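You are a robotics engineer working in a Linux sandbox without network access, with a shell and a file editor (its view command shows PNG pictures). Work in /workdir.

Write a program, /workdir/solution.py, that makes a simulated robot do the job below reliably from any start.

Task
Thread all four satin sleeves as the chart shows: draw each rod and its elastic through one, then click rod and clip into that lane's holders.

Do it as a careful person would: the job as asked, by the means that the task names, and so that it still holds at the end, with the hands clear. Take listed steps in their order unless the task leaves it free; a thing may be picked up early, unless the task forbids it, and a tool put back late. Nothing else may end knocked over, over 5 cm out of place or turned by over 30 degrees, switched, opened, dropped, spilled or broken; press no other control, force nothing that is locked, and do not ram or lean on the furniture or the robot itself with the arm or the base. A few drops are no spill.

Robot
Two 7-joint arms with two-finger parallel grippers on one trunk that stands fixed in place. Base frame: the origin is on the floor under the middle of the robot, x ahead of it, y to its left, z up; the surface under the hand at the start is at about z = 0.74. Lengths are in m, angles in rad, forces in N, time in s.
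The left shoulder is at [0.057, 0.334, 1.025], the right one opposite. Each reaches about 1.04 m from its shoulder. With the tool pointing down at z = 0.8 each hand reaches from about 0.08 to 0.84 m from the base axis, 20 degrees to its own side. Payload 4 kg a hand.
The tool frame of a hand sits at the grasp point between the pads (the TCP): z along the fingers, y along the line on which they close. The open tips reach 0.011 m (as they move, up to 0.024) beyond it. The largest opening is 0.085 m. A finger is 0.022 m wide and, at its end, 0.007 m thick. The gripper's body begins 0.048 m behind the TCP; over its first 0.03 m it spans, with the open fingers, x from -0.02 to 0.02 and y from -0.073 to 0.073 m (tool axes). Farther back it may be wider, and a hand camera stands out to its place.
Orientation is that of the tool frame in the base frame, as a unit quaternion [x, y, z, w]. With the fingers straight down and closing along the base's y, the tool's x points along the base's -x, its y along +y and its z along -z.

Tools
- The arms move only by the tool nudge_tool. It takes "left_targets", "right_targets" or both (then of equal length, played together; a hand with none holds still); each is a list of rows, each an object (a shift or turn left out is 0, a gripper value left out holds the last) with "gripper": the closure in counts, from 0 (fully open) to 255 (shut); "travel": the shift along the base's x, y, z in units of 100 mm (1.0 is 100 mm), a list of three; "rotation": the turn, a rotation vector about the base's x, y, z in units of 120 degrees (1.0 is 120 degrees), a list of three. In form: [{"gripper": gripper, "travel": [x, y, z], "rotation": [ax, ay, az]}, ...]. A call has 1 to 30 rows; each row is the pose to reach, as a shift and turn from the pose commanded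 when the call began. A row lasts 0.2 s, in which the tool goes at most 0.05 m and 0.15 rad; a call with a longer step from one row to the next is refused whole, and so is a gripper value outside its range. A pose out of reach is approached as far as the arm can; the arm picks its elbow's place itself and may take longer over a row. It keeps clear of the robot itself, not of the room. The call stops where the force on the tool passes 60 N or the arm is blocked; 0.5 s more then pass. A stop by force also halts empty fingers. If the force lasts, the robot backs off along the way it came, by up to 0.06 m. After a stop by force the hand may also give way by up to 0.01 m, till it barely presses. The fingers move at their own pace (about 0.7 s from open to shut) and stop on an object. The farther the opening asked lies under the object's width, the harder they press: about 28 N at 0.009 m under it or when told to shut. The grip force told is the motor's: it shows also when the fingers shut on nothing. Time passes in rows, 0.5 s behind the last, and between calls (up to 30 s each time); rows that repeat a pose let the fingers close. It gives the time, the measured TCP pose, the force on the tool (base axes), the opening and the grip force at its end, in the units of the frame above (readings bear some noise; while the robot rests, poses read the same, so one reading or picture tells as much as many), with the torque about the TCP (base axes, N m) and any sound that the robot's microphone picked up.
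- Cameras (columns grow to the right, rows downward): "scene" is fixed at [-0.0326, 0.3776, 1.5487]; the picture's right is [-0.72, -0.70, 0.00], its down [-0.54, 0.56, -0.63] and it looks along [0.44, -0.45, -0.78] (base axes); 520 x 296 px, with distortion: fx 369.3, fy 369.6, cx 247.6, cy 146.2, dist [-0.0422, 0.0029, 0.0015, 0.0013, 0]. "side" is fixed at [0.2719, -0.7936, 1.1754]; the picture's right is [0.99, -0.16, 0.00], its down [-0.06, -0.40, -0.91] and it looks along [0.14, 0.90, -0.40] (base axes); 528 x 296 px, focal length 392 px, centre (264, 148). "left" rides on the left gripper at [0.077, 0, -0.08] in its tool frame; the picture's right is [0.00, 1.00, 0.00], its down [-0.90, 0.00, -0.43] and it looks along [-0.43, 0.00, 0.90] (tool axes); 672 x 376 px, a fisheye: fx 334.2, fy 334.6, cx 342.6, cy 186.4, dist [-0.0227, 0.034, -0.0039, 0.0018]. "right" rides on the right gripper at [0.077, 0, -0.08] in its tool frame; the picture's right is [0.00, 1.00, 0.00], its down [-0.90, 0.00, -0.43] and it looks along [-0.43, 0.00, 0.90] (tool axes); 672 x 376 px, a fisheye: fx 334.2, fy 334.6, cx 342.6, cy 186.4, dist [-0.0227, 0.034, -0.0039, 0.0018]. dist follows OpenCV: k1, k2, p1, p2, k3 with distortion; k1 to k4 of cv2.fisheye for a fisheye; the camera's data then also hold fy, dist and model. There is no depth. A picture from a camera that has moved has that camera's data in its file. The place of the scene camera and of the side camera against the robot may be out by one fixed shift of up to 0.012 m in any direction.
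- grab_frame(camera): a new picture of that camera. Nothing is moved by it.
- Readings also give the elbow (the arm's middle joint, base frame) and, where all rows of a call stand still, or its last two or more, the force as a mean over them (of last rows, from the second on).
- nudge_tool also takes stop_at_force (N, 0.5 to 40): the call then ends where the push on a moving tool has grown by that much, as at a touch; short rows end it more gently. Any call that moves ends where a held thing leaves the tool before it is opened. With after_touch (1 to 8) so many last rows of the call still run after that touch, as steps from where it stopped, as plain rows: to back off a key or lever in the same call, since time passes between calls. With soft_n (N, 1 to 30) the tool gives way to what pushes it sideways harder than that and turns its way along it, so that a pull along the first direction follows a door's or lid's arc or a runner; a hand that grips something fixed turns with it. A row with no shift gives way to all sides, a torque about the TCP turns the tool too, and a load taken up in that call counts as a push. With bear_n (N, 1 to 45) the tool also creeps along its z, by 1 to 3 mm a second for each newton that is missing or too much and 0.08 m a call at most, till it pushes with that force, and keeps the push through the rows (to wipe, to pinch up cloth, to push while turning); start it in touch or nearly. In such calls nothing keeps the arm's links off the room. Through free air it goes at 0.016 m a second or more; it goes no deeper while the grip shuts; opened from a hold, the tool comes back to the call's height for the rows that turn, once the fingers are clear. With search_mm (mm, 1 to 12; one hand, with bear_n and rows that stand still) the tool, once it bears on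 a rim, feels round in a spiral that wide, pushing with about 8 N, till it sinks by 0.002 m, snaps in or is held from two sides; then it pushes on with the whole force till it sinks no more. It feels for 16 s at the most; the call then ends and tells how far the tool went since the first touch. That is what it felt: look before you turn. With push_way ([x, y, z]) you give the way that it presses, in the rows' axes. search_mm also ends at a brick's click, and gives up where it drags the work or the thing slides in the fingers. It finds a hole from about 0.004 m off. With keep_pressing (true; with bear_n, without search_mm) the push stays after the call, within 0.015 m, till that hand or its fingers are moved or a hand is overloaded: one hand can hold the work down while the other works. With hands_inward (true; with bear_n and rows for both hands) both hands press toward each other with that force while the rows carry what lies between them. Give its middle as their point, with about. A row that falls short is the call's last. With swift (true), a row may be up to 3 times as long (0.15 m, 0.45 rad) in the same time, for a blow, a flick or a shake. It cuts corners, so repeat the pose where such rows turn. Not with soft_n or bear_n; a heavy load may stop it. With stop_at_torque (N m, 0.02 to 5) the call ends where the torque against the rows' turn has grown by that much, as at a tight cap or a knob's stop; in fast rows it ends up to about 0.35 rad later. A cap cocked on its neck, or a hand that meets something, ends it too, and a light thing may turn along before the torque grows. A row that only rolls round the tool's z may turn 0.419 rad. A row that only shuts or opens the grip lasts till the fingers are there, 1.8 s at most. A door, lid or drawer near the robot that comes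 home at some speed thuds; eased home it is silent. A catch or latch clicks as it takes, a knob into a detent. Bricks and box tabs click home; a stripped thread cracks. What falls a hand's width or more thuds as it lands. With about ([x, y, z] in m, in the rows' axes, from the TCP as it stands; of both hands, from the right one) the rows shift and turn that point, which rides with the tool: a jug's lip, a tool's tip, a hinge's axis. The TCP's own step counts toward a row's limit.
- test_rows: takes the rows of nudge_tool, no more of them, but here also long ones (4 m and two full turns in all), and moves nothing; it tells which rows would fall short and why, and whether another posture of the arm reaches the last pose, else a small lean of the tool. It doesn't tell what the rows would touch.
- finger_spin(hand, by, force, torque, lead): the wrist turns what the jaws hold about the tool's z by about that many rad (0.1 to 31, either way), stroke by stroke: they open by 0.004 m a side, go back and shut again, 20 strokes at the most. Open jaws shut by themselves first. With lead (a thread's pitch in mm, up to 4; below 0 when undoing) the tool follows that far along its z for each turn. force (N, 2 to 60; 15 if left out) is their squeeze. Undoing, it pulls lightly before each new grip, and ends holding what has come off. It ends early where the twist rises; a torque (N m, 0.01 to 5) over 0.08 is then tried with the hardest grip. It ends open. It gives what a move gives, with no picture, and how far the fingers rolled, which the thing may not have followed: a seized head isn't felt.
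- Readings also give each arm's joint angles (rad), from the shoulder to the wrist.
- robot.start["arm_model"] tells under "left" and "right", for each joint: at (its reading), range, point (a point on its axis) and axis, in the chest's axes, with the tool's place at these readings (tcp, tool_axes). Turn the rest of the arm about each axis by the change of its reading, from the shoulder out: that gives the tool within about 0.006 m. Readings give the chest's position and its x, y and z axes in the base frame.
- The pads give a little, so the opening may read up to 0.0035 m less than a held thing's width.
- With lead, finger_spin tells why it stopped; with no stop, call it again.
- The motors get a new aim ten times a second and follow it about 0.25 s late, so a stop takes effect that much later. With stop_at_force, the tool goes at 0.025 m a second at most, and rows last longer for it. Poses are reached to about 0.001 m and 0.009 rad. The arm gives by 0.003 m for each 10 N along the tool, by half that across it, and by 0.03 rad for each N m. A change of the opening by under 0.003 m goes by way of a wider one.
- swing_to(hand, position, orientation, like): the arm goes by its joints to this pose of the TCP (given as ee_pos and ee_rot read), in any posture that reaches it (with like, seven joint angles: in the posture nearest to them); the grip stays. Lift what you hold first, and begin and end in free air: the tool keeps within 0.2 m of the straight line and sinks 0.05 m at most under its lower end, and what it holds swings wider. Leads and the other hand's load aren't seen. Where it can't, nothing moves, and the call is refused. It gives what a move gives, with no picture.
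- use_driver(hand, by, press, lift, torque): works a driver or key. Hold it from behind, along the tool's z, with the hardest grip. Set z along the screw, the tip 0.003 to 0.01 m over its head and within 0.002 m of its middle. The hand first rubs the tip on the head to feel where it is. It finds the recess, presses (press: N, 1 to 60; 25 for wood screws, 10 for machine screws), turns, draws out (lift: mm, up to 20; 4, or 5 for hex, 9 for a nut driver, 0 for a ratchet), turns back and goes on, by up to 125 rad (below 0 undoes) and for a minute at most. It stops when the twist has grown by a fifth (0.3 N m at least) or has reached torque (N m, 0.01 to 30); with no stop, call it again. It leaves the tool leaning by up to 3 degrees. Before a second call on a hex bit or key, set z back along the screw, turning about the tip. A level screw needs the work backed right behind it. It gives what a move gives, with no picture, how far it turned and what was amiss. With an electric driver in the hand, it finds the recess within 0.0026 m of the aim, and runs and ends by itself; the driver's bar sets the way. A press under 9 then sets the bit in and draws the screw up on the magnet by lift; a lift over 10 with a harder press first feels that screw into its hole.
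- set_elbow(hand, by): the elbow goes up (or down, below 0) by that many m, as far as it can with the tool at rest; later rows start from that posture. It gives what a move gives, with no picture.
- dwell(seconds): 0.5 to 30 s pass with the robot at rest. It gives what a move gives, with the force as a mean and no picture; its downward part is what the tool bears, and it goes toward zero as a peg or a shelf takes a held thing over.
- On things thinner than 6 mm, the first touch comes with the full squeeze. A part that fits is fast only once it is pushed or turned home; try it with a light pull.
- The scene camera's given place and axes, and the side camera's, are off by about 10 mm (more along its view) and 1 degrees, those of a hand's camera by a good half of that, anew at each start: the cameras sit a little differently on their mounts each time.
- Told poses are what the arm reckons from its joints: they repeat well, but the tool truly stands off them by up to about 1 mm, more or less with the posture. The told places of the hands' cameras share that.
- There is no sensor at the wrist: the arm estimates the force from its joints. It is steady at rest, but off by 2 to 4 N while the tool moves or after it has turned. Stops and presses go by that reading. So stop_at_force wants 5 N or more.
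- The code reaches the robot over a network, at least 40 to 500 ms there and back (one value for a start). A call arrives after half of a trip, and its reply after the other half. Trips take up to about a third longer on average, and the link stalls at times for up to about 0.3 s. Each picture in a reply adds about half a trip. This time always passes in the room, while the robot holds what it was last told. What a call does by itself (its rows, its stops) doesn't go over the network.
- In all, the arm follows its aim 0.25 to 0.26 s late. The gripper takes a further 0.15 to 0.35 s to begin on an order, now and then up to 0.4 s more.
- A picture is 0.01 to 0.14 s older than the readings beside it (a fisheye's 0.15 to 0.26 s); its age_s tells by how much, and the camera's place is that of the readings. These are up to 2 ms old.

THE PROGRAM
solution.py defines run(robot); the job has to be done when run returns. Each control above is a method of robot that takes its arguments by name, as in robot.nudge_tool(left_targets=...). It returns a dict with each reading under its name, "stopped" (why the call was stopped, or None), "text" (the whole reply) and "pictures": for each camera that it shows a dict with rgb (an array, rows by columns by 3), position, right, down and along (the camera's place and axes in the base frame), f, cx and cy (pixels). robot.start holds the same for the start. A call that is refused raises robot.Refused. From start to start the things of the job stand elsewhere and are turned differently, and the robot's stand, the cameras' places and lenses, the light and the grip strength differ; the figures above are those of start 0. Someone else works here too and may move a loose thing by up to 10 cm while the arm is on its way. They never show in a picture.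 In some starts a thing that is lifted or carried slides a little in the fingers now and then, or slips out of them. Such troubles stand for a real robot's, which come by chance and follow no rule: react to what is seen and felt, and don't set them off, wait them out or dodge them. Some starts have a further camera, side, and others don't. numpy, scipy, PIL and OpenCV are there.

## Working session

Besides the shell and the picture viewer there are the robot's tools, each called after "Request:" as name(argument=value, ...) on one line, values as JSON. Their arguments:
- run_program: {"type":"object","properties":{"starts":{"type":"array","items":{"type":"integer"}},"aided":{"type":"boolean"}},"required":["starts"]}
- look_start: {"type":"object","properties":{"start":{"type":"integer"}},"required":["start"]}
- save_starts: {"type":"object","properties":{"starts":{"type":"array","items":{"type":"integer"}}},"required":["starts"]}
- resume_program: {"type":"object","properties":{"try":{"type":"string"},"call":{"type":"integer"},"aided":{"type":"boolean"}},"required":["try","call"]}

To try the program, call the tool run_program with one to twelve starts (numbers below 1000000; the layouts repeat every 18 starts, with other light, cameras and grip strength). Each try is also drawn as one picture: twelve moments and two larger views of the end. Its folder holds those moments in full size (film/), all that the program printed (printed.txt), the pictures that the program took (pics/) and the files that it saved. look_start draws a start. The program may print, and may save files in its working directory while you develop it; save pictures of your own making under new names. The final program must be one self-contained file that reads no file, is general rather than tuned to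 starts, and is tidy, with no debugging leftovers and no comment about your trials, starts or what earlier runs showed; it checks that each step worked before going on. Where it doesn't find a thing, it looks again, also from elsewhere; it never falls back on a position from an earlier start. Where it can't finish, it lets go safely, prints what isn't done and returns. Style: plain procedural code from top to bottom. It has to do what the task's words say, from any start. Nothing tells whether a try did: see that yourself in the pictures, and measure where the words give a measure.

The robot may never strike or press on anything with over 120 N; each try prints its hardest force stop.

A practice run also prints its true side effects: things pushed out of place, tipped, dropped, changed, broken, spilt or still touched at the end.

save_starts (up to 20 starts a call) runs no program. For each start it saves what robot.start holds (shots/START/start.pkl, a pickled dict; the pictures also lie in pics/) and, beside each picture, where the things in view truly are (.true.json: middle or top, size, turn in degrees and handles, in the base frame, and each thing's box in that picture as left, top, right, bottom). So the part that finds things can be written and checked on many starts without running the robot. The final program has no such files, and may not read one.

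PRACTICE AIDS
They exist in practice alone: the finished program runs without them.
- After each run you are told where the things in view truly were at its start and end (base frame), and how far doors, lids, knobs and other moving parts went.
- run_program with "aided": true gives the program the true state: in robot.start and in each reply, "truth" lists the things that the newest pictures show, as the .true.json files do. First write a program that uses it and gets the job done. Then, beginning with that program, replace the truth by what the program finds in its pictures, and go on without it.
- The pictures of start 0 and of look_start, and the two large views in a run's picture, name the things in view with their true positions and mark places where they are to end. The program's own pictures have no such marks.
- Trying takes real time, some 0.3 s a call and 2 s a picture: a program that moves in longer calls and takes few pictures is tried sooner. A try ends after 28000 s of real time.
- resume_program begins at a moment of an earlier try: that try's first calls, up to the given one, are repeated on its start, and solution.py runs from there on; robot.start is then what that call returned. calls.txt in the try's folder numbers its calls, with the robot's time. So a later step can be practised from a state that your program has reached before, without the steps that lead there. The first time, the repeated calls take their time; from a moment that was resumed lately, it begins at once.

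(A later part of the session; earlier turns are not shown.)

```bash
cd /workdir && wc -l src/*.py && cat src/a_head.py src/g_motion.py
```

```text
   36 src/a_head.py
   98 src/b_camera.py
  214 src/c_jig.py
  155 src/d_clip.py
  209 src/e_rod.py
   43 src/f_eye.py
  286 src/g_motion.py
   59 src/h_survey.py
  228 src/i_feed.py
  461 src/j_finish.py
 1789 total
"""Thread four sleeves: draw each rod and its elastic through a tube, then click rod and clip home.

The jig frame has its origin in the middle of the board's top face: u runs across the lanes (from
the red to the white one), v along them (from the rod holders to the cradles) and w up.
"""
import itertools
import re
from types import SimpleNamespace

import cv2
import numpy as np
from scipy import ndimage
from scipy.optimize import least_squares
from scipy.spatial import ConvexHull, cKDTree
from scipy.spatial.transform import Rotation

# ---------------------------------------------------------------- sizes of the things (m)

TABLE_Z = 0.74
BOARD_HALF = np.array([0.1672, 0.36])
BOARD_THICK = 0.012
BOARD_BLUENESS = -0.45       # log of blue over red
LANE_COLOURS = ("red", "yellow", "blue", "white")
LANE_U = -0.127 + 0.076 * np.arange(4)
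TUBE_W, TUBE_REST_W, TUBE_MOUTH_V, TUBE_END_V = 0.0355, 0.030, 0.040, -0.0385
HOLDER_V, HOLDER_SEAT_W, HOLDER_TOP_W = -0.1755, 0.018, 0.022
TRAY_DU, TRAY_V, TRAY_FLOOR_W = 0.038, 0.0774, 0.006
CRADLE_V, CRADLE_SEAT_W = (0.084, 0.186), 0.0143
CRADLES = np.array([(u + side, v, 0) for u in LANE_U for side in (-0.009, 0.009) for v in CRADLE_V])
TRAYS = np.array([(u + TRAY_DU + du, TRAY_V + dv, 0) for u in LANE_U for du in (-0.02, 0, 0.02) for dv in (-0.012, 0.012, 0.035)])
ROD_LENGTH, ROD_RADIUS, EYE_LENGTH, EYE_HALF_WIDTH = 0.15, 0.0025, 0.014, 0.003
SEATED_TAIL_V = HOLDER_V + ROD_LENGTH / 2
CORD_LENGTH, CORD_RADIUS = 0.24, 0.0018
TIP_REACH = 0.024            # how far the shut fingertips reach beyond the TCP
HANDS = ("left", "right")



# ---------------------------------------------------------------- moving the hands
# A pose is (x, y, z, yaw, lean_x, lean_y): the tool points down, is turned by yaw about the
# vertical and is then leant by a level rotation vector. Yaw is kept unwrapped, like the wrist joint.

DOWN = Rotation.from_quat([0, 1, 0, 0])
SHOULDER = {"left": np.array([0.057, 0.334, 1.025]), "right": np.array([0.057, -0.334, 1.025])}
WRIST_BEHIND_TCP, WRIST_RANGE, YAW_RANGE = 0.3095, (0.275, 0.705), 2.6
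WORK_YAW = {"left": np.pi / 2, "right": -np.pi / 2}
HAND_CORNERS = np.vstack([box(-0.02, 0.02, -0.073, 0.073, -0.1, -0.048), box(0.062, 0.097, -0.018, 0.018, -0.11, -0.072)])
WALL_V = 0.73                # the side wall stands a little farther than this
SAFE_W = 0.11                # with the TCP this high, the fingers pass over all that is on the board


class Mishap(Exception):
    """A step didn't work; it may be tried again."""


def orientation(pose):
    return Rotation.from_rotvec([pose[4], pose[5], 0]) * Rotation.from_rotvec([0, 0, pose[3]]) * DOWN


def bearing(hand, place):
    """The direction from the hand's shoulder to a place."""
    return np.arctan2(place[1] - SHOULDER[hand][1], place[0] - SHOULDER[hand][0])


def near_angle(angle, reference):
    return angle + 2 * np.pi * np.round((reference - angle) / (2 * np.pi))


def middle_yaw(hand, place):
    """The yaw at which the wrist joint is in the middle of its range."""
    return bearing(hand, place) + (np.pi if hand == "left" else -np.pi)


def pose_of(place, axes, yaw_near):
    """The pose of a tool with these axes (as columns), with its yaw unwrapped near yaw_near."""
    swing = np.cross([0, 0, -1], axes[:, 2])
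    lean = unit(swing) * np.arctan2(np.linalg.norm(swing), -axes[2, 2])
    upright = Rotation.from_rotvec(-lean).apply(axes[:, 1])
    return np.array([*place, near_angle(np.arctan2(-upright[0], upright[1]), yaw_near), lean[0], lean[1]])


def measured_pose(reading, hand):
    place = np.array(reading[hand + "_ee_pos"], float)
    wrist_joint = reading[hand + "_joint angles"][6]
    yaw_near = middle_yaw(hand, place) + (-wrist_joint if hand == "left" else wrist_joint)
    return pose_of(place, Rotation.from_quat(reading[hand + "_ee_rot"]).as_matrix(), yaw_near)


def wrist_offset(hand, pose):
    return pose[:3] - WRIST_BEHIND_TCP * orientation(pose).apply([0, 0, 1]) - SHOULDER[hand]


def overreach(hand, pose):
    """How far the wrist would lie beyond the arm's easy reach; below 0 where it is too near."""
    distance = np.linalg.norm(wrist_offset(hand, pose))
    return distance - np.clip(distance, *WRIST_RANGE)


def chart_gap(jig, pose):
    """How far the gripper and its camera keep off the chart that leans behind the last lane."""
    u, v, w = to_jig(jig, orientation(pose).apply(HAND_CORNERS) + pose[:3]).T
    return np.min(np.where(v < 0.3, 0.168 + 0.32 * (w + BOARD_THICK), 0.26) - u)


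def upright(cell, hand, place, yaw, depth=0.0):
    """A pose with the tool pointing down at a place that lies depth beyond the TCP.

    The tool leans only as far as the arm's reach and the chart make it.
    """
    pose = np.array([*place, yaw, 0.0, 0.0])
    angle = bearing(hand, place)
    way = np.sign(overreach(hand, pose))
    while np.hypot(*pose[4:]) < 0.6:
        pose[:3] = place - orientation(pose).apply([0, 0, depth])
        if chart_gap(cell.jig, pose) < 0.006:
            pose[5] -= 0.02
        elif way * overreach(hand, pose) > 0:
            pose[4:] += way * 0.02 * np.array([np.sin(angle), -np.cos(angle)])
        else:
            break
    return pose


def slanting(cell, hand, place, heading, pitch, camera_ahead, depth):
    """A pose whose fingers slant by pitch toward a heading, at a place that lies depth beyond the TCP."""
    yaw = near_angle(heading + np.pi * camera_ahead, middle_yaw(hand, place))
    if not pitch:
        return upright(cell, hand, place, yaw, depth)
    pose = np.array([*place, yaw, pitch * np.sin(heading), -pitch * np.cos(heading)])
    return shifted(pose, -orientation(pose).apply([0, 0, depth]))


def is_easy(cell, hand, pose, slack=0.005):
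    """Whether the arm reaches the pose and keeps off the chart and the walls."""
    u, v, w = to_jig(cell.jig, SHOULDER[hand] + wrist_offset(hand, pose))
    return (-slack < overreach(hand, pose) < 0.005 and abs(pose[3] - middle_yaw(hand, pose)) < YAW_RANGE
            and chart_gap(cell.jig, pose) > 0.004 and u < min(0.1 + 0.32 * w, 0.19) and v < WALL_V - 0.1)


def over(cell, hand, place, yaw=None):
    """The upright pose at a place in the jig frame; by default the camera faces away from the tubes."""
    yaw = WORK_YAW[hand] if yaw is None else yaw
    return upright(cell, hand, to_base(cell.jig, place), cell.jig[3] + yaw)


def fitting_yaw(hand, place, yaw):
    """The yaw, or its opposite where the wrist joint can't turn that far."""
    middle = middle_yaw(hand, place)
    return near_angle(yaw if abs(near_angle(yaw, middle) - middle) < YAW_RANGE else yaw + np.pi, middle)


def grip_on(pose, place, axes, thing="rod"):
    """What is held, and where its frame lies in the tool frame."""
    tool = orientation(pose).as_matrix()
    return SimpleNamespace(thing=thing, place=(place - pose[:3]) @ tool, axes=tool.T @ axes)


def holds_on(cell, hand):
    """Whether the fingers still have what they gripped."""
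    least = 0.0025 if cell.grip[hand].thing == "rod" else 0.008
    return hand not in cell.dropped and cell.reading[hand + "_width"] > least


def held_frame(cell, hand):
    """The place and axes of what the hand holds."""
    tool = orientation(cell.pose[hand]).as_matrix()
    return cell.pose[hand][:3] + tool @ cell.grip[hand].place, tool @ cell.grip[hand].axes


def carrying(grip, hand, place, axes):
    """The pose that brings the frame of a thing, held with this grip, to this place and these axes."""
    tool = axes @ grip.axes.T
    return pose_of(place - tool @ grip.place, tool, middle_yaw(hand, place))


def shifted(pose, shift):
    return np.concatenate([pose[:3] + shift, pose[3:]])


def closure(opening):
    return int(np.clip(round(255 * (1 - opening / 0.085)), 0, 255))


def act(cell, control, **arguments):
    """Use one of the robot's controls. Notes its readings, and whether the last thing heard was a holder taking hold."""
    try:
        cell.reading = reply = control(**arguments)
    except cell.robot.Refused as refusal:
        raise Mishap(f"refused: {refusal}") from None
    for sound in re.findall("snap|click|pop", " ".join(re.findall("heard:.*", reply["text"]))):
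        cell.clicked = sound != "pop"
    cell.dropped |= {hand for hand in HANDS if f"({hand} hand): the held thing left" in reply["text"]}
    return reply


def play(cell, paths, openings=None, **options):
    """Play lists of poses of equal length, one for each moving hand. Returns why it stopped, or None."""
    count = len(next(iter(paths.values())))
    for first in range(0, count, 20):
        arguments = {}
        for hand, path in paths.items():
            origin = cell.pose[hand]
            turns = [(orientation(pose) * orientation(origin).inv()).as_rotvec() for pose in path[first:first + 20]]
            rows = [{"travel": ((pose - origin)[:3] * 10).tolist(), "rotation": (turn / np.radians(120)).tolist()}
                    for pose, turn in zip(path[first:], turns)]
            if openings and hand in openings:
                rows[0]["gripper"] = closure(openings[hand])
            arguments[hand + "_targets"] = rows
        reply = act(cell, cell.robot.nudge_tool, **arguments, **options)
        stop = reply["stopped"] or ("out of reach" if "out of reach" in reply["text"] else None)
        for hand, path in paths.items():
            cell.pose[hand] = measured_pose(reply, hand) if stop else path[first:first + 20][-1].copy()
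        if stop:
            return stop
    return None


def move(cell, goals, openings=None, step=0.04, hold=0, **options):
    """Move hands along straight lines to their goal poses, then hold for some rows."""
    changes = {hand: goal - cell.pose[hand] for hand, goal in goals.items()}
    count = max(max(1, int(np.ceil(np.linalg.norm(change[:3]) / step)), int(np.ceil(np.linalg.norm(change[3:]) / 0.14)))
                for change in changes.values())
    shares = np.minimum(np.arange(1, count + hold + 1) / count, 1)
    return play(cell, {hand: [cell.pose[hand] + share * change for share in shares] for hand, change in changes.items()},
                openings, **options)


def elbow_offset(cell, hand):
    """How far the elbow stands off the upright plane through shoulder and wrist."""
    across = unit(np.cross([0, 0, 1], wrist_offset(hand, cell.pose[hand])))
    return (np.array(cell.reading[hand + "_elbow"]) - SHOULDER[hand]) @ across


def elbow_room(cell, hand):
    """How far the elbow may still go toward the side wall."""
    return WALL_V - 0.1 - to_jig(cell.jig, cell.reading[hand + "_elbow"])[1] if cell.jig is not None else 1.0


def raise_elbow(cell, hand):
    """Keep the elbow up, where it is clear of the walls."""
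    offset = elbow_offset(cell, hand)
    if abs(offset) > 0.13 or (elbow_room(cell, hand) < 0.13 and offset > 0.04):
        act(cell, cell.robot.set_elbow, hand=hand, by=0.2)


def take_posture(cell, hand):
    """Bring the arm into its elbow-up posture with the hand facing ahead; it has to be in free air."""
    place, sign = cell.pose[hand][:3], 1 if hand == "left" else -1
    angle = bearing(hand, place)
    like = [-sign * angle, 0.2, 0.0, 1.6, 0.0, 1.35, np.pi + sign * angle]
    if np.abs(np.array(cell.reading[hand + "_joint angles"]) - like).max() > 1.2:
        act(cell, cell.robot.swing_to, hand=hand, position=place.tolist(), orientation=DOWN.as_quat().tolist(), like=like)
        cell.pose[hand] = measured_pose(cell.reading, hand)
    raise_elbow(cell, hand)


def set_fingers(cell, hand, opening):
    """Open or shut the fingers where the hand stands, and return the opening that they reach."""
    move(cell, {hand: cell.pose[hand]}, {hand: opening}, hold=2)
    return cell.reading[hand + "_width"]


def follow(cell, paths):
    """Play paths that have to be gone to their end."""
    stop = play(cell, paths)
    if stop:
        raise Mishap(stop)


def go(cell, goals, openings=None, **options):
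    """A move that has to end at its goals."""
    stop = move(cell, goals, openings, **options)
    if stop:
        raise Mishap(stop)


def let_go(cell, hand, opening):
    """Open the fingers and draw them back along their own length."""
    cell.grip[hand] = None
    set_fingers(cell, hand, opening)
    go(cell, {hand: shifted(cell.pose[hand], -orientation(cell.pose[hand]).apply([0, 0, 0.025]))}, step=0.0125)


def rise(cell, hand):
    """Lift the hand straight up to the safe height."""
    short = cell.jig[2] + SAFE_W - cell.pose[hand][2]
    if short > 0.015:
        go(cell, {hand: shifted(cell.pose[hand], [0, 0, short])}, step=0.025)


def swivel(cell, hand, goal, opening=None, step=0.04):
    """Go to a pose in stages, raising the elbow between them: it swings out as the tool leans."""
    share = 0
    while share < 1:
        change = goal - cell.pose[hand]
        share = min(1, np.clip(elbow_room(cell, hand), 0.04, 0.22) / (np.hypot(*change[4:]) + 1e-9))
        go(cell, {hand: cell.pose[hand] + share * change}, None if opening is None else {hand: opening}, step=step, hold=1)
        raise_elbow(cell, hand)
        if elbow_room(cell, hand) < 0 and goal[4] < min(-0.3, cell.pose[hand][4]):
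            raise Mishap("the elbow has no room")


def travel(cell, hand, goal, opening=None, step=0.04):
    """Go through free air to a pose at about the safe height or above, and come to rest there."""
    rise(cell, hand)
    swivel(cell, hand, goal, opening, step)


def look(cell, hand):
    """A view from the hand, which has to be at rest."""
    reply = cell.robot.grab_frame(camera=hand)
    view = mount(make_view(reply["pictures"][hand], hand, cell.reading), cell.errors[hand])
    view["free"] = free_mask(view)
    return view if cell.jig is None else mark_colours(view, cell.jig, cell.tint[hand])


def look_from(cell, hand, poses, opening=None, step=0.04):
    views = []
    for pose in poses:
        travel(cell, hand, pose, opening, step)
        views.append(look(cell, hand))
    return views
```

```bash
cd /workdir && cat src/j_finish.py
```

```text
# ---------------------------------------------------------------- steps 2 and 3: draw through and click home

UPPER_GRIP, LOWER_GRIP, BODY_GRIP = np.array([[0.033, 0, 0.035], [0.044, 0, 0.001], [0.012, 0, 0.008]])
HANDLE_WIDTH, BODY_WIDTH = 0.0125, 0.04
LIFT_W, CARRY_W, HOVER_V = 0.045, 0.026, TRAY_V - 0.0122


def seated_clip(cell, lane, shift=(0, 0, 0)):
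    """The origin and axes of a clip in the lane's tray, or shifted from there in the jig frame."""
    place = np.array([LANE_U[lane] + TRAY_DU, HOVER_V, TRAY_FLOOR_W]) + shift
    return to_base(cell.jig, place), turn_z(cell.jig[3] + np.pi / 2)


def carrying_clip(cell, lane, shift):
    """The pose that holds the clip level, shifted from its seat in the lane's tray."""
    return carrying(cell.grip["left"], "left", *seated_clip(cell, lane, shift))


def look_at_clip(cell, height, offsets):
    """Views from beside the place where the clip was last known to be."""
    u, v, _ = to_jig(cell.jig, cell.clip_place)
    places = [(np.clip(u + aside, -0.15, 0.15), v + along, height) for aside, along in offsets]
    return look_from(cell, "left", [over(cell, "left", place) for place in places], 0.085)


def sight_clip(cell, views, within):
    """The lane's own clip in these views, or None. Its place is noted."""
    clip = find_clip(views, cell.jig, np.array([*cell.clip_place[:2], cell.jig[2] + 0.012]), within, cell.other_clips)
    if clip is None or any(np.linalg.norm(clip.origin - seated_clip(cell, lane)[0]) < 0.008 for lane in cell.clipped_lanes):
        return None
    cell.clip_place = clip.middle
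    cell.other_clips = cell.other_clips[np.linalg.norm((cell.other_clips - clip.middle)[:, :2], axis=1) > 0.03]
    return clip


def inspect_clip(cell):
    """Find the lane's clip and measure it from close by, with more views where the first leave doubt."""
    sides = ((-0.04, 0.01), (0.04, 0.01))
    views = look_at_clip(cell, 0.11, sides)
    clip = sight_clip(cell, views, 0.045)
    if clip is None and sight_clip(cell, look_at_clip(cell, 0.2, sides), 0.25):
        views = look_at_clip(cell, 0.11, sides)
        clip = sight_clip(cell, views, 0.03)
    if clip and not is_clip(clip):
        clip = sight_clip(cell, views + look_at_clip(cell, 0.11, ((0.0, -0.02), (0.0, 0.09))), 0.03)
    if clip is None:
        raise Mishap("the clip isn't to be seen")
    return clip


def measure_held_clip(cell):
    """See how the clip sits in the left hand, and return the view. One view tells little along its line of sight."""
    view = look(cell, "left")
    origin, axes = held_frame(cell, "left")
    clip = refit_clip([view], origin, axes)
    if not holds_on(cell, "left"):
        raise Mishap("the clip has slipped from the fingers")
    if is_clip(clip):
        sight = unit(clip.middle - view["place"])
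        depth = np.clip((origin + axes @ CLIP_MIDDLE - clip.middle) @ sight, -0.006, 0.006)
        cell.grip["left"] = grip_on(cell.pose["left"], clip.origin + 0.8 * depth * sight, clip.axes, "clip")
    return view


def grip_clip(cell, clip, pose, width):
    """Come along the fingers to this pose, and grip a part of the clip that is this wide."""
    back = -orientation(pose).apply([0, 0, 1])
    travel(cell, "left", shifted(pose, back * 0.04 + [0, 0, 0.03]), width + 0.018)
    go(cell, {"left": shifted(pose, back * 0.04)}, hold=1)
    check = refit_clip([look(cell, "left")], clip.origin, clip.axes)
    if check.outline + check.wires < 0.4 or (is_clip(check) and np.linalg.norm((check.middle - clip.middle)[:2]) > 0.006):
        raise Mishap("the clip has been moved")
    go(cell, {"left": pose}, step=0.005, stop_at_force=7)
    if abs(set_fingers(cell, "left", 0) - width) > 0.0035:
        raise Mishap("the fingers didn't close on the clip")
    cell.grip["left"] = grip_on(cell.pose["left"], clip.origin, clip.axes, "clip")


def push_clip_over(cell, clip):
    """Tip a clip that stands on its side over onto its base."""
    way = -unit(clip.axes[:, 2] * [1, 1, 0])
    corners = clip.origin + CLIP_CORNERS @ clip.axes.T
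    top = corners[corners[:, 2] > corners[:, 2].max() - 0.012]
    touch = np.array([*clip.middle[:2], top[:, 2].max() - 0.008]) + way * ((top - clip.middle) @ way).min()
    yaw = fitting_yaw("left", touch, np.arctan2(way[1], way[0]) + np.pi)
    start, end = (upright(cell, "left", touch + way * (reach - 0.011), yaw, TIP_REACH) for reach in (-0.014, 0.024))
    travel(cell, "left", shifted(start, [0, 0, 0.05]), 0)
    go(cell, {"left": start}, step=0.01, stop_at_force=7)
    move(cell, {"left": end}, step=0.005, stop_at_force=9)
    cell.clip_place = clip.middle + way * 0.025


def free_elastic(cell, lane):
    """Where the elastic leaves the tube or the rod, in the jig frame, and how long it is from there to the clip."""
    tail_v = FED_TAIL_V if cell.grip["right"] is None else to_jig(cell.jig, held_frame(cell, "right")[0])[1]
    return np.array([LANE_U[lane], max(tail_v, TUBE_MOUTH_V), TUBE_W]), CORD_LENGTH + min(tail_v - TUBE_MOUTH_V, 0)


def clear_place(cell, lane):
    """A clear place over the board, within the elastic's length, at which the clip can be set down."""
    anchor, length = free_elastic(cell, lane)
    places = np.stack(np.meshgrid(np.arange(-0.1, 0.1, 0.005), np.arange(0.13, 0.29, 0.005), [0.07]), -1).reshape(-1, 3)
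    clutter = cKDTree(np.vstack([cell.other_clips, cell.other_rods, to_base(cell.jig, CRADLES)])[:, :2])
    room = clutter.query(to_base(cell.jig, places)[:, :2])[0]
    too_far = np.maximum(np.linalg.norm((places - anchor)[:, :2], axis=1) + 0.045 - length, 0)
    too_near = np.maximum(0.34 - cell.jig[0] - places[:, 0], 0)
    astray = np.abs(places[:, :2] - [LANE_U[lane], 0.255]) @ [0.1, 0.4]
    return to_base(cell.jig, places[np.argmin(3 * too_far + too_near + astray - np.minimum(room, 0.05))])


def set_clip_down(cell):
    """Lower the held clip till it touches, and let go of it."""
    origin, axes = held_frame(cell, "left")
    drop = (origin + np.vstack([CLIP_CORNERS, CLIP_WIRES]) @ axes.T)[:, 2].min() - floor_under(cell.jig, origin) - 0.002
    move(cell, {"left": shifted(cell.pose["left"], [0, 0, -drop])}, step=0.006, stop_at_force=6)
    cell.clip_place = held_frame(cell, "left")[0]
    let_go(cell, "left", cell.reading["left_width"] + 0.022)


def lay_clip_aside(cell, lane, stance):
    """Carry the held clip to a clear place, turn the tool like this pose, and set the clip down."""
    place, grip = clear_place(cell, lane), cell.grip["left"]
    goal = np.concatenate([place - orientation(stance).apply(grip.place + grip.axes @ CLIP_MIDDLE), stance[3:]])
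    go(cell, {"left": shifted(cell.pose["left"], [0, 0, max(0, place[2] - 0.01 - held_frame(cell, "left")[0][2])])}, step=0.015)
    swivel(cell, "left", goal, step=0.015)
    set_clip_down(cell)


def turn_clip(cell, lane, clip):
    """Take the clip by what is uppermost, and set it down the right way.

    A clip that is overturned, or stands on its handles, is tipped so far that it sinks onto its base; the wrist then
    lies on the side away from the wall. Where the hand has no room for that, the clip is only turned to face the tubes.
    """
    stances = [(0, True, False), (0, False, False)]
    if is_standing(clip):
        part, width, front = BODY_GRIP, BODY_WIDTH, clip.axes[:, 2]
        stances.insert(0, (0, True, True))
    elif clip.axes[2, 2] < 0:
        part, width, front = LOWER_GRIP, HANDLE_WIDTH, -clip.axes[:, 0]
        stances.insert(0, (0.5, False, True))
    else:
        part, width, front = UPPER_GRIP, HANDLE_WIDTH, -clip.axes[:, 0]
    hold = clip.origin + clip.axes @ part
    for pitch, camera_ahead, tipping in stances:
        pose = slanting(cell, "left", hold, np.arctan2(front[1], front[0]), pitch, camera_ahead, 0.014)
        if is_easy(cell, "left", pose):
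            break
    grip_clip(cell, clip, pose, width)
    place = clear_place(cell, lane)
    if tipping:
        lay_clip_aside(cell, lane, slanting(cell, "left", place, bearing("left", place) + 1.75, 1.12, True, 0.014))
    else:
        lay_clip_aside(cell, lane, slanting(cell, "left", place, cell.jig[3] - np.pi / 2, 0, camera_ahead, 0.014))


def take_clip(cell, lane):
    """Bring the clip onto its base and grip its upper handle, with the tool leant as it has to be over the tray."""
    origin, axes = seated_clip(cell, lane)
    grip = grip_on(upright(cell, "left", origin + axes @ UPPER_GRIP, cell.jig[3] + WORK_YAW["left"], 0.014), origin, axes)
    for attempt in range(7):
        clip = inspect_clip(cell)
        pose = carrying(grip, "left", clip.origin, clip.axes)
        if -0.55 < clip.axes[2, 2] < 0.8 and not is_standing(clip):
            push_clip_over(cell, clip)
        elif clip.axes[2, 2] < 0.8 or (attempt < 5 and not is_easy(cell, "left", pose, 0.02)):
            turn_clip(cell, lane, clip)
        else:
            grip_clip(cell, clip, pose, HANDLE_WIDTH)
            go(cell, {"left": shifted(pose, [0, 0, cell.jig[2] + LIFT_W - clip.origin[2]])}, step=0.01, hold=1)
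            measure_held_clip(cell)
            return
    raise Mishap("the clip won't lie on its base")


def look_at_nose(cell, lane):
    views = look_from(cell, "right", [over(cell, "right", (LANE_U[lane] + side, -0.125, 0.11)) for side in (0.04, -0.045)], 0.085)
    check_jig(cell, views)
    return views


def take_nose(cell, lane):
    """Grip the rod near its nose at the far end of the tube. A rod that is out of the tube is taken where it lies."""
    u = LANE_U[lane]
    if not cell.rod_drawn and to_jig(cell.jig, held_frame(cell, "left")[0])[1] < 0.18:
        go(cell, {"left": carrying_clip(cell, lane, (-0.02, 0.13, 0.06))}, step=0.01)
    views = look_at_nose(cell, lane)
    if cell.rod_drawn:
        places = [(np.clip(u + side, -0.17, 0.15), -0.18, 0.13) for side in (-0.08, 0.08)]
        views += look_from(cell, "right", [over(cell, "right", place) for place in places], 0.085)
    rod = (find_drawn_rod(views, cell.jig, lane) if cell.rod_drawn else None) or find_nose(views, cell.jig, lane)
    if rod is None:
        cell.nose_missed = True
        raise Mishap("the rod's nose isn't to be seen")
    out = TUBE_END_V - to_jig(cell.jig, rod.nose)[1]
    grip_rod(cell, "right", rod, ROD_LENGTH - np.clip(out - 0.0155, 0.002, 0.04 if out < ROD_LENGTH else 0.02))
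    tail_w = to_jig(cell.jig, rod.tail)[2]
    if out > ROD_LENGTH and tail_w < TUBE_REST_W:
        go(cell, {"right": shifted(cell.pose["right"], [0, 0, TUBE_W - tail_w])}, step=0.01)


def lift_elastic(cell, lane):
    """Raise the clip till the elastic runs almost straight from the tube, clear of the cradles."""
    anchor, length = free_elastic(cell, lane)
    if length > 0.13:
        place = to_base(cell.jig, anchor + (length - 0.015) * np.array([0, 0.6, 0.8]))
        pose = upright(cell, "left", place + seated_clip(cell, lane)[1] @ UPPER_GRIP, cell.jig[3] + WORK_YAW["left"], 0.014)
        go(cell, {"left": pose}, step=0.005, stop_at_force=8)


def draw_through(cell, lane):
    """Pull the rod out to its holder while the clip follows to its tray, with the elastic kept off the board."""
    u = LANE_U[lane]
    mouth = to_base(cell.jig, (u, TUBE_MOUTH_V, TUBE_W))
    tail_v = to_jig(cell.jig, held_frame(cell, "right")[0])[1]
    go(cell, {"right": rod_pose(cell, "right", (u, tail_v, TUBE_W - 0.001))}, step=0.01)
    lift_elastic(cell, lane)
    cell.rod_drawn = True
    for along, height in ((0.06, 0.06), (0, CARRY_W)):
        origin, axes = seated_clip(cell, lane, (0, along, height - TRAY_FLOOR_W))
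        taut_v = TUBE_MOUTH_V - CORD_LENGTH + np.linalg.norm(origin - mouth)
        if along and taut_v > tail_v:
            continue
        tail_v = max(min(tail_v, taut_v + 0.012), SEATED_TAIL_V)
        go(cell, {"left": carrying(cell.grip["left"], "left", origin, axes),
                  "right": rod_pose(cell, "right", (u, tail_v, TUBE_W - 0.001))}, step=0.005, hold=1, stop_at_force=8)


def press_home(cell, hand, poses):
    """Go down through the poses till something clicks, and tell whether it did."""
    for pose in poses:
        stop = move(cell, {hand: pose}, step=0.002, hold=1, stop_at_force=10)
        if cell.clicked or stop or cell.reading[hand + "_ft_force"][2] > 9:
            break
    return cell.clicked


def press_clip(cell, lane):
    """Press the held clip into its tray till it clicks. If it won't, it is set down to be taken afresh."""
    cell.clicked = False
    for aside, along in ((0, 0), (0, 0.0022), (0, -0.0022), (0.0011, 0.001), (-0.0011, 0.001)):
        go(cell, {"left": carrying_clip(cell, lane, (0, 0, 0.012))}, step=0.01, hold=1)
        check_jig(cell, [measure_held_clip(cell)])
        go(cell, {"left": carrying_clip(cell, lane, (aside, along, 0.008))}, step=0.01, hold=1)
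        if press_home(cell, "left", [carrying_clip(cell, lane, (aside, along, -depth)) for depth in np.arange(0.001, 0.01, 0.002)]):
            cell.grip["left"], cell.stage = None, "clipped"
            cell.clipped_lanes.append(lane)
            set_fingers(cell, "left", 0.025)
            rise(cell, "left")
            if not cell.clicked:
                cell.stage, cell.clip_place = "fed", seated_clip(cell, cell.clipped_lanes.pop())[0]
                raise Mishap("the clip has come out of its tray again")
            cell.clicked = False
            return
    lay_clip_aside(cell, lane, cell.pose["left"])
    raise Mishap("the clip doesn't click into its tray")


def lay_rod(cell, lane):
    """Lay the held rod into the lane's holder, and let go of it."""
    go(cell, {"right": rod_pose(cell, "right", (LANE_U[lane], SEATED_TAIL_V, TUBE_W))}, step=0.012)
    move(cell, {"right": rod_pose(cell, "right", (LANE_U[lane], SEATED_TAIL_V, HOLDER_SEAT_W))}, step=0.004, stop_at_force=6)
    cell.rod_laid = True
    let_go(cell, "right", 0.014)


def inspect_eye(cell, lane):
    """Look from both sides at the eye of the rod in the holder."""
    u = LANE_U[lane]
    views = []
    for aside, along, yaw in ((0.006, -0.025, -2.6), (-0.025, -0.04, -0.8)):
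        pose = upright(cell, "right", to_base(cell.jig, (u + aside, SEATED_TAIL_V + along, HOLDER_SEAT_W)), cell.jig[3] + yaw, 0.042)
        swivel(cell, "right", pose, 0.085) if views else travel(cell, "right", pose, 0.085)
        views.append(look(cell, "right"))
    check_jig(cell, views)
    eye = find_eye(views, cell.jig, lane)
    if eye.scores.max() < 0.8:
        cell.rod_laid = False
        raise Mishap("the rod doesn't lie in its holder")
    return eye


def astride(cell, lane, lean, pitch):
    """The pose that grips a rod just beyond its holder, with the tool leant about the rod and pitched along it."""
    axes = Rotation.from_euler("xyz", [pitch, -lean, cell.jig[3]]).as_matrix() @ turn_z(WORK_YAW["right"]) @ DOWN.as_matrix()
    place = to_base(cell.jig, (LANE_U[lane], HOLDER_V - 0.035, HOLDER_SEAT_W))
    return pose_of(place - 0.018 * axes[:, 2], axes, middle_yaw("right", place))


def plan_roll(cell, lane, steps):
    """The easiest way to roll the rod by one of these numbers of flats. The pads settle on the flats nearest to them.

    Returns the step, the pose to grip at, and by how much the rod is short of its next flat at first and at last.
    """
    choices = []
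    for pitch in np.linspace(-0.6, 0.6, 9):
        stances = []
        for flat, offset in itertools.product((-1, 0, 1), np.arange(-3, 4) * 0.1):
            lean = flat * FLAT + offset
            pose = astride(cell, lane, lean, pitch)
            if abs(lean) + abs(pitch) / 2 < FLAT + 0.01 and is_easy(cell, "right", pose, 0.028):
                cost = 0.3 * lean ** 2 + abs(offset) + 0.5 * pitch ** 2 + 30 * abs(overreach("right", pose))
                stances.append(SimpleNamespace(flat=flat, offset=offset, pose=pose, cost=cost))
        for first, last in itertools.product(stances, stances):
            step = last.flat - first.flat
            if step in steps and (step or last.offset == 0):
                cost = first.cost + 1.5 * last.cost + 8 * last.offset ** 2
                choices.append((cost, step, first.pose, first.offset - step * FLAT, last.offset))
    if not choices:
        raise Mishap("the arm has no room to roll the rod")
    return min(choices, key=lambda choice: choice[0])[1:]


def seated_rod(cell, lane, height, along=0.0, roll=0.0, dip=0.0):
    """The pose that holds the rod this high over its seat; with a dip its tail is lower."""
    tail = to_base(cell.jig, (LANE_U[lane], SEATED_TAIL_V + along, HOLDER_SEAT_W + height - 0.11 * dip))
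    return carrying(cell.grip["right"], "right", tail, level_axes(cell, roll, dip))


def roll_rod(cell, lane, eye, steps):
    """Take the rod in its holder, centre it and roll it. Returns the step taken and the roll that is left over."""
    step, pose, first_roll, last_roll = plan_roll(cell, lane, steps)
    back = -orientation(pose).apply([0, 0, 1])
    travel(cell, "right", shifted(pose, back * 0.025 + [0, 0, 0.015]), 0.013)
    go(cell, {"right": shifted(pose, back * 0.025)})
    go(cell, {"right": pose}, step=0.005, stop_at_force=8)
    if not 0.003 < set_fingers(cell, "right", 0) < 0.0065:
        raise Mishap("the fingers didn't close on the rod alone")
    cell.grip["right"] = grip_on(pose, to_base(cell.jig, (LANE_U[lane], eye.tail_v, HOLDER_SEAT_W)), level_axes(cell, first_roll))
    stations = np.linspace([eye.tail_v - SEATED_TAIL_V, first_roll], [0, last_roll], 8 if step else 4)
    follow(cell, {"right": [seated_rod(cell, lane, 0.003, along, roll) for along, roll in stations]})
    return step, last_roll


def press_rod(cell, lane):
    """Press the held rod into its holder, and tell whether it clicked."""
    for along, roll in ((0, 0), (0.0015, 0.07), (-0.0015, -0.07)):
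        go(cell, {"right": seated_rod(cell, lane, 0.002, along, roll)})
        if press_home(cell, "right", [seated_rod(cell, lane, -depth, along, roll, 0.02) for depth in (0.001, 0.0035)]):
            return True
    go(cell, {"right": seated_rod(cell, lane, 0.002)})
    return False


def seat_rod(cell, lane):
    """Roll the rod in its holder, flat by flat, till the right side is up, and press it home.

    Its eye looks the same from below, so a rod that lies flat and doesn't click is taken to be upside down.
    """
    flats, misses = 0, 0
    for _ in range(16):
        eye = inspect_eye(cell, lane)
        if cell.clicked and abs(eye.tail_v - SEATED_TAIL_V) < 0.004:
            return
        flats = (eye.flats + 4 * round((flats - eye.flats) / 4) + 4) % 8 - 4
        step, roll = roll_rod(cell, lane, eye, (1, -1) if flats == -4 else (-np.sign(flats),))
        flats += step
        if flats == 0 and roll == 0 and press_rod(cell, lane):
            let_go(cell, "right", 0.016)
            if cell.clicked:
                return
        else:
            move(cell, {"right": seated_rod(cell, lane, 0, roll=roll)})
            let_go(cell, "right", 0.012)
        misses += step == 0
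        if misses == 2:
            flats, misses = 4, 0
    raise Mishap("the rod doesn't click into its holder")


def recover(cell):
    """After a mishap: free and raise the hands that hold nothing."""
    for hand in HANDS:
        if cell.grip[hand] is not None and not holds_on(cell, hand):
            if cell.grip[hand].thing == "clip":
                cell.clip_place = held_frame(cell, hand)[0]
            cell.grip[hand] = None
        if cell.grip[hand] is None:
            width = cell.reading[hand + "_width"]
            if width < 0.05:
                set_fingers(cell, hand, max(0.02, width + 0.006))
            move(cell, {hand: shifted(cell.pose[hand], [0, 0, max(0, cell.jig[2] + SAFE_W - cell.pose[hand][2])])}, step=0.02)
    cell.dropped = set()


def put_down(cell, hand):
    """Set down what the hand holds, let go of it and raise the hand."""
    if cell.grip[hand] is not None and cell.grip[hand].thing == "clip":
        set_clip_down(cell)
    elif cell.grip[hand] is not None:
        if hand == "left":
            move(cell, {hand: rod_pose(cell, hand, (0, 0.33, 0.08))}, step=0.02)
        drop = held_frame(cell, hand)[0][2] - cell.jig[2] - ROD_RADIUS
        move(cell, {hand: shifted(cell.pose[hand], [0, 0, -drop])}, step=0.005, stop_at_force=6)
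        let_go(cell, hand, 0.02)
    rise(cell, hand)


def advance_lane(cell, lane):
    """Do the lane's steps from the stage that it has reached."""
    if cell.jig_lost:
        for hand in HANDS:
            put_down(cell, hand)
        locate_jig(cell)
        cell.jig_lost = False
    if cell.nose_missed and not cell.rod_drawn:
        cell.nose_missed = False
        park(cell, "right")
        if cell.grip["left"] is not None:
            lay_clip_aside(cell, lane, cell.pose["left"])
        if not feed_again(cell, lane) and find_nose(look_at_nose(cell, lane), cell.jig, lane) is None:
            cell.stage = "loose"
    if cell.stage == "loose":
        put_down(cell, "left")
        feed_rod(cell, lane)
    if cell.stage == "fed" and cell.grip["left"] is None:
        take_clip(cell, lane)
    if cell.grip["right"] is None and not cell.rod_laid:
        take_nose(cell, lane)
    if cell.stage == "fed":
        draw_through(cell, lane)
        press_clip(cell, lane)
    if cell.grip["right"] is not None:
        lay_rod(cell, lane)
    seat_rod(cell, lane)


def thread_lane(cell, lane):
    """Thread one sleeve, going on after mishaps. Tells whether it is done."""
    cell.stage, cell.failed_grips = "loose", []
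    cell.nose_missed = cell.rod_drawn = cell.rod_laid = False
    for _ in range(12):
        try:
            advance_lane(cell, lane)
            return True
        except Mishap as mishap:
            print(f"{LANE_COLOURS[lane]} lane: {mishap}")
            recover(cell)
    return False


def run(robot):
    cell = SimpleNamespace(robot=robot, reading=robot.start, clicked=False, dropped=set(), clipped_lanes=[],
                           jig=None, jig_lost=False,
                           pose={hand: measured_pose(robot.start, hand) for hand in HANDS},
                           errors={hand: np.zeros(6) for hand in HANDS}, tint={hand: 0.0 for hand in HANDS},
                           grip={hand: None for hand in HANDS})
    lanes_left = [3, 2, 1, 0]
    try:
        calibrate(cell)
        while lanes_left and thread_lane(cell, lanes_left[0]):
            lanes_left.pop(0)
        for hand in HANDS:
            put_down(cell, hand)
            park(cell, hand)
    except Mishap as mishap:
        print(f"stopping: {mishap}")
    for lane in lanes_left:
        print(f"not done: the {LANE_COLOURS[lane]} lane")
```

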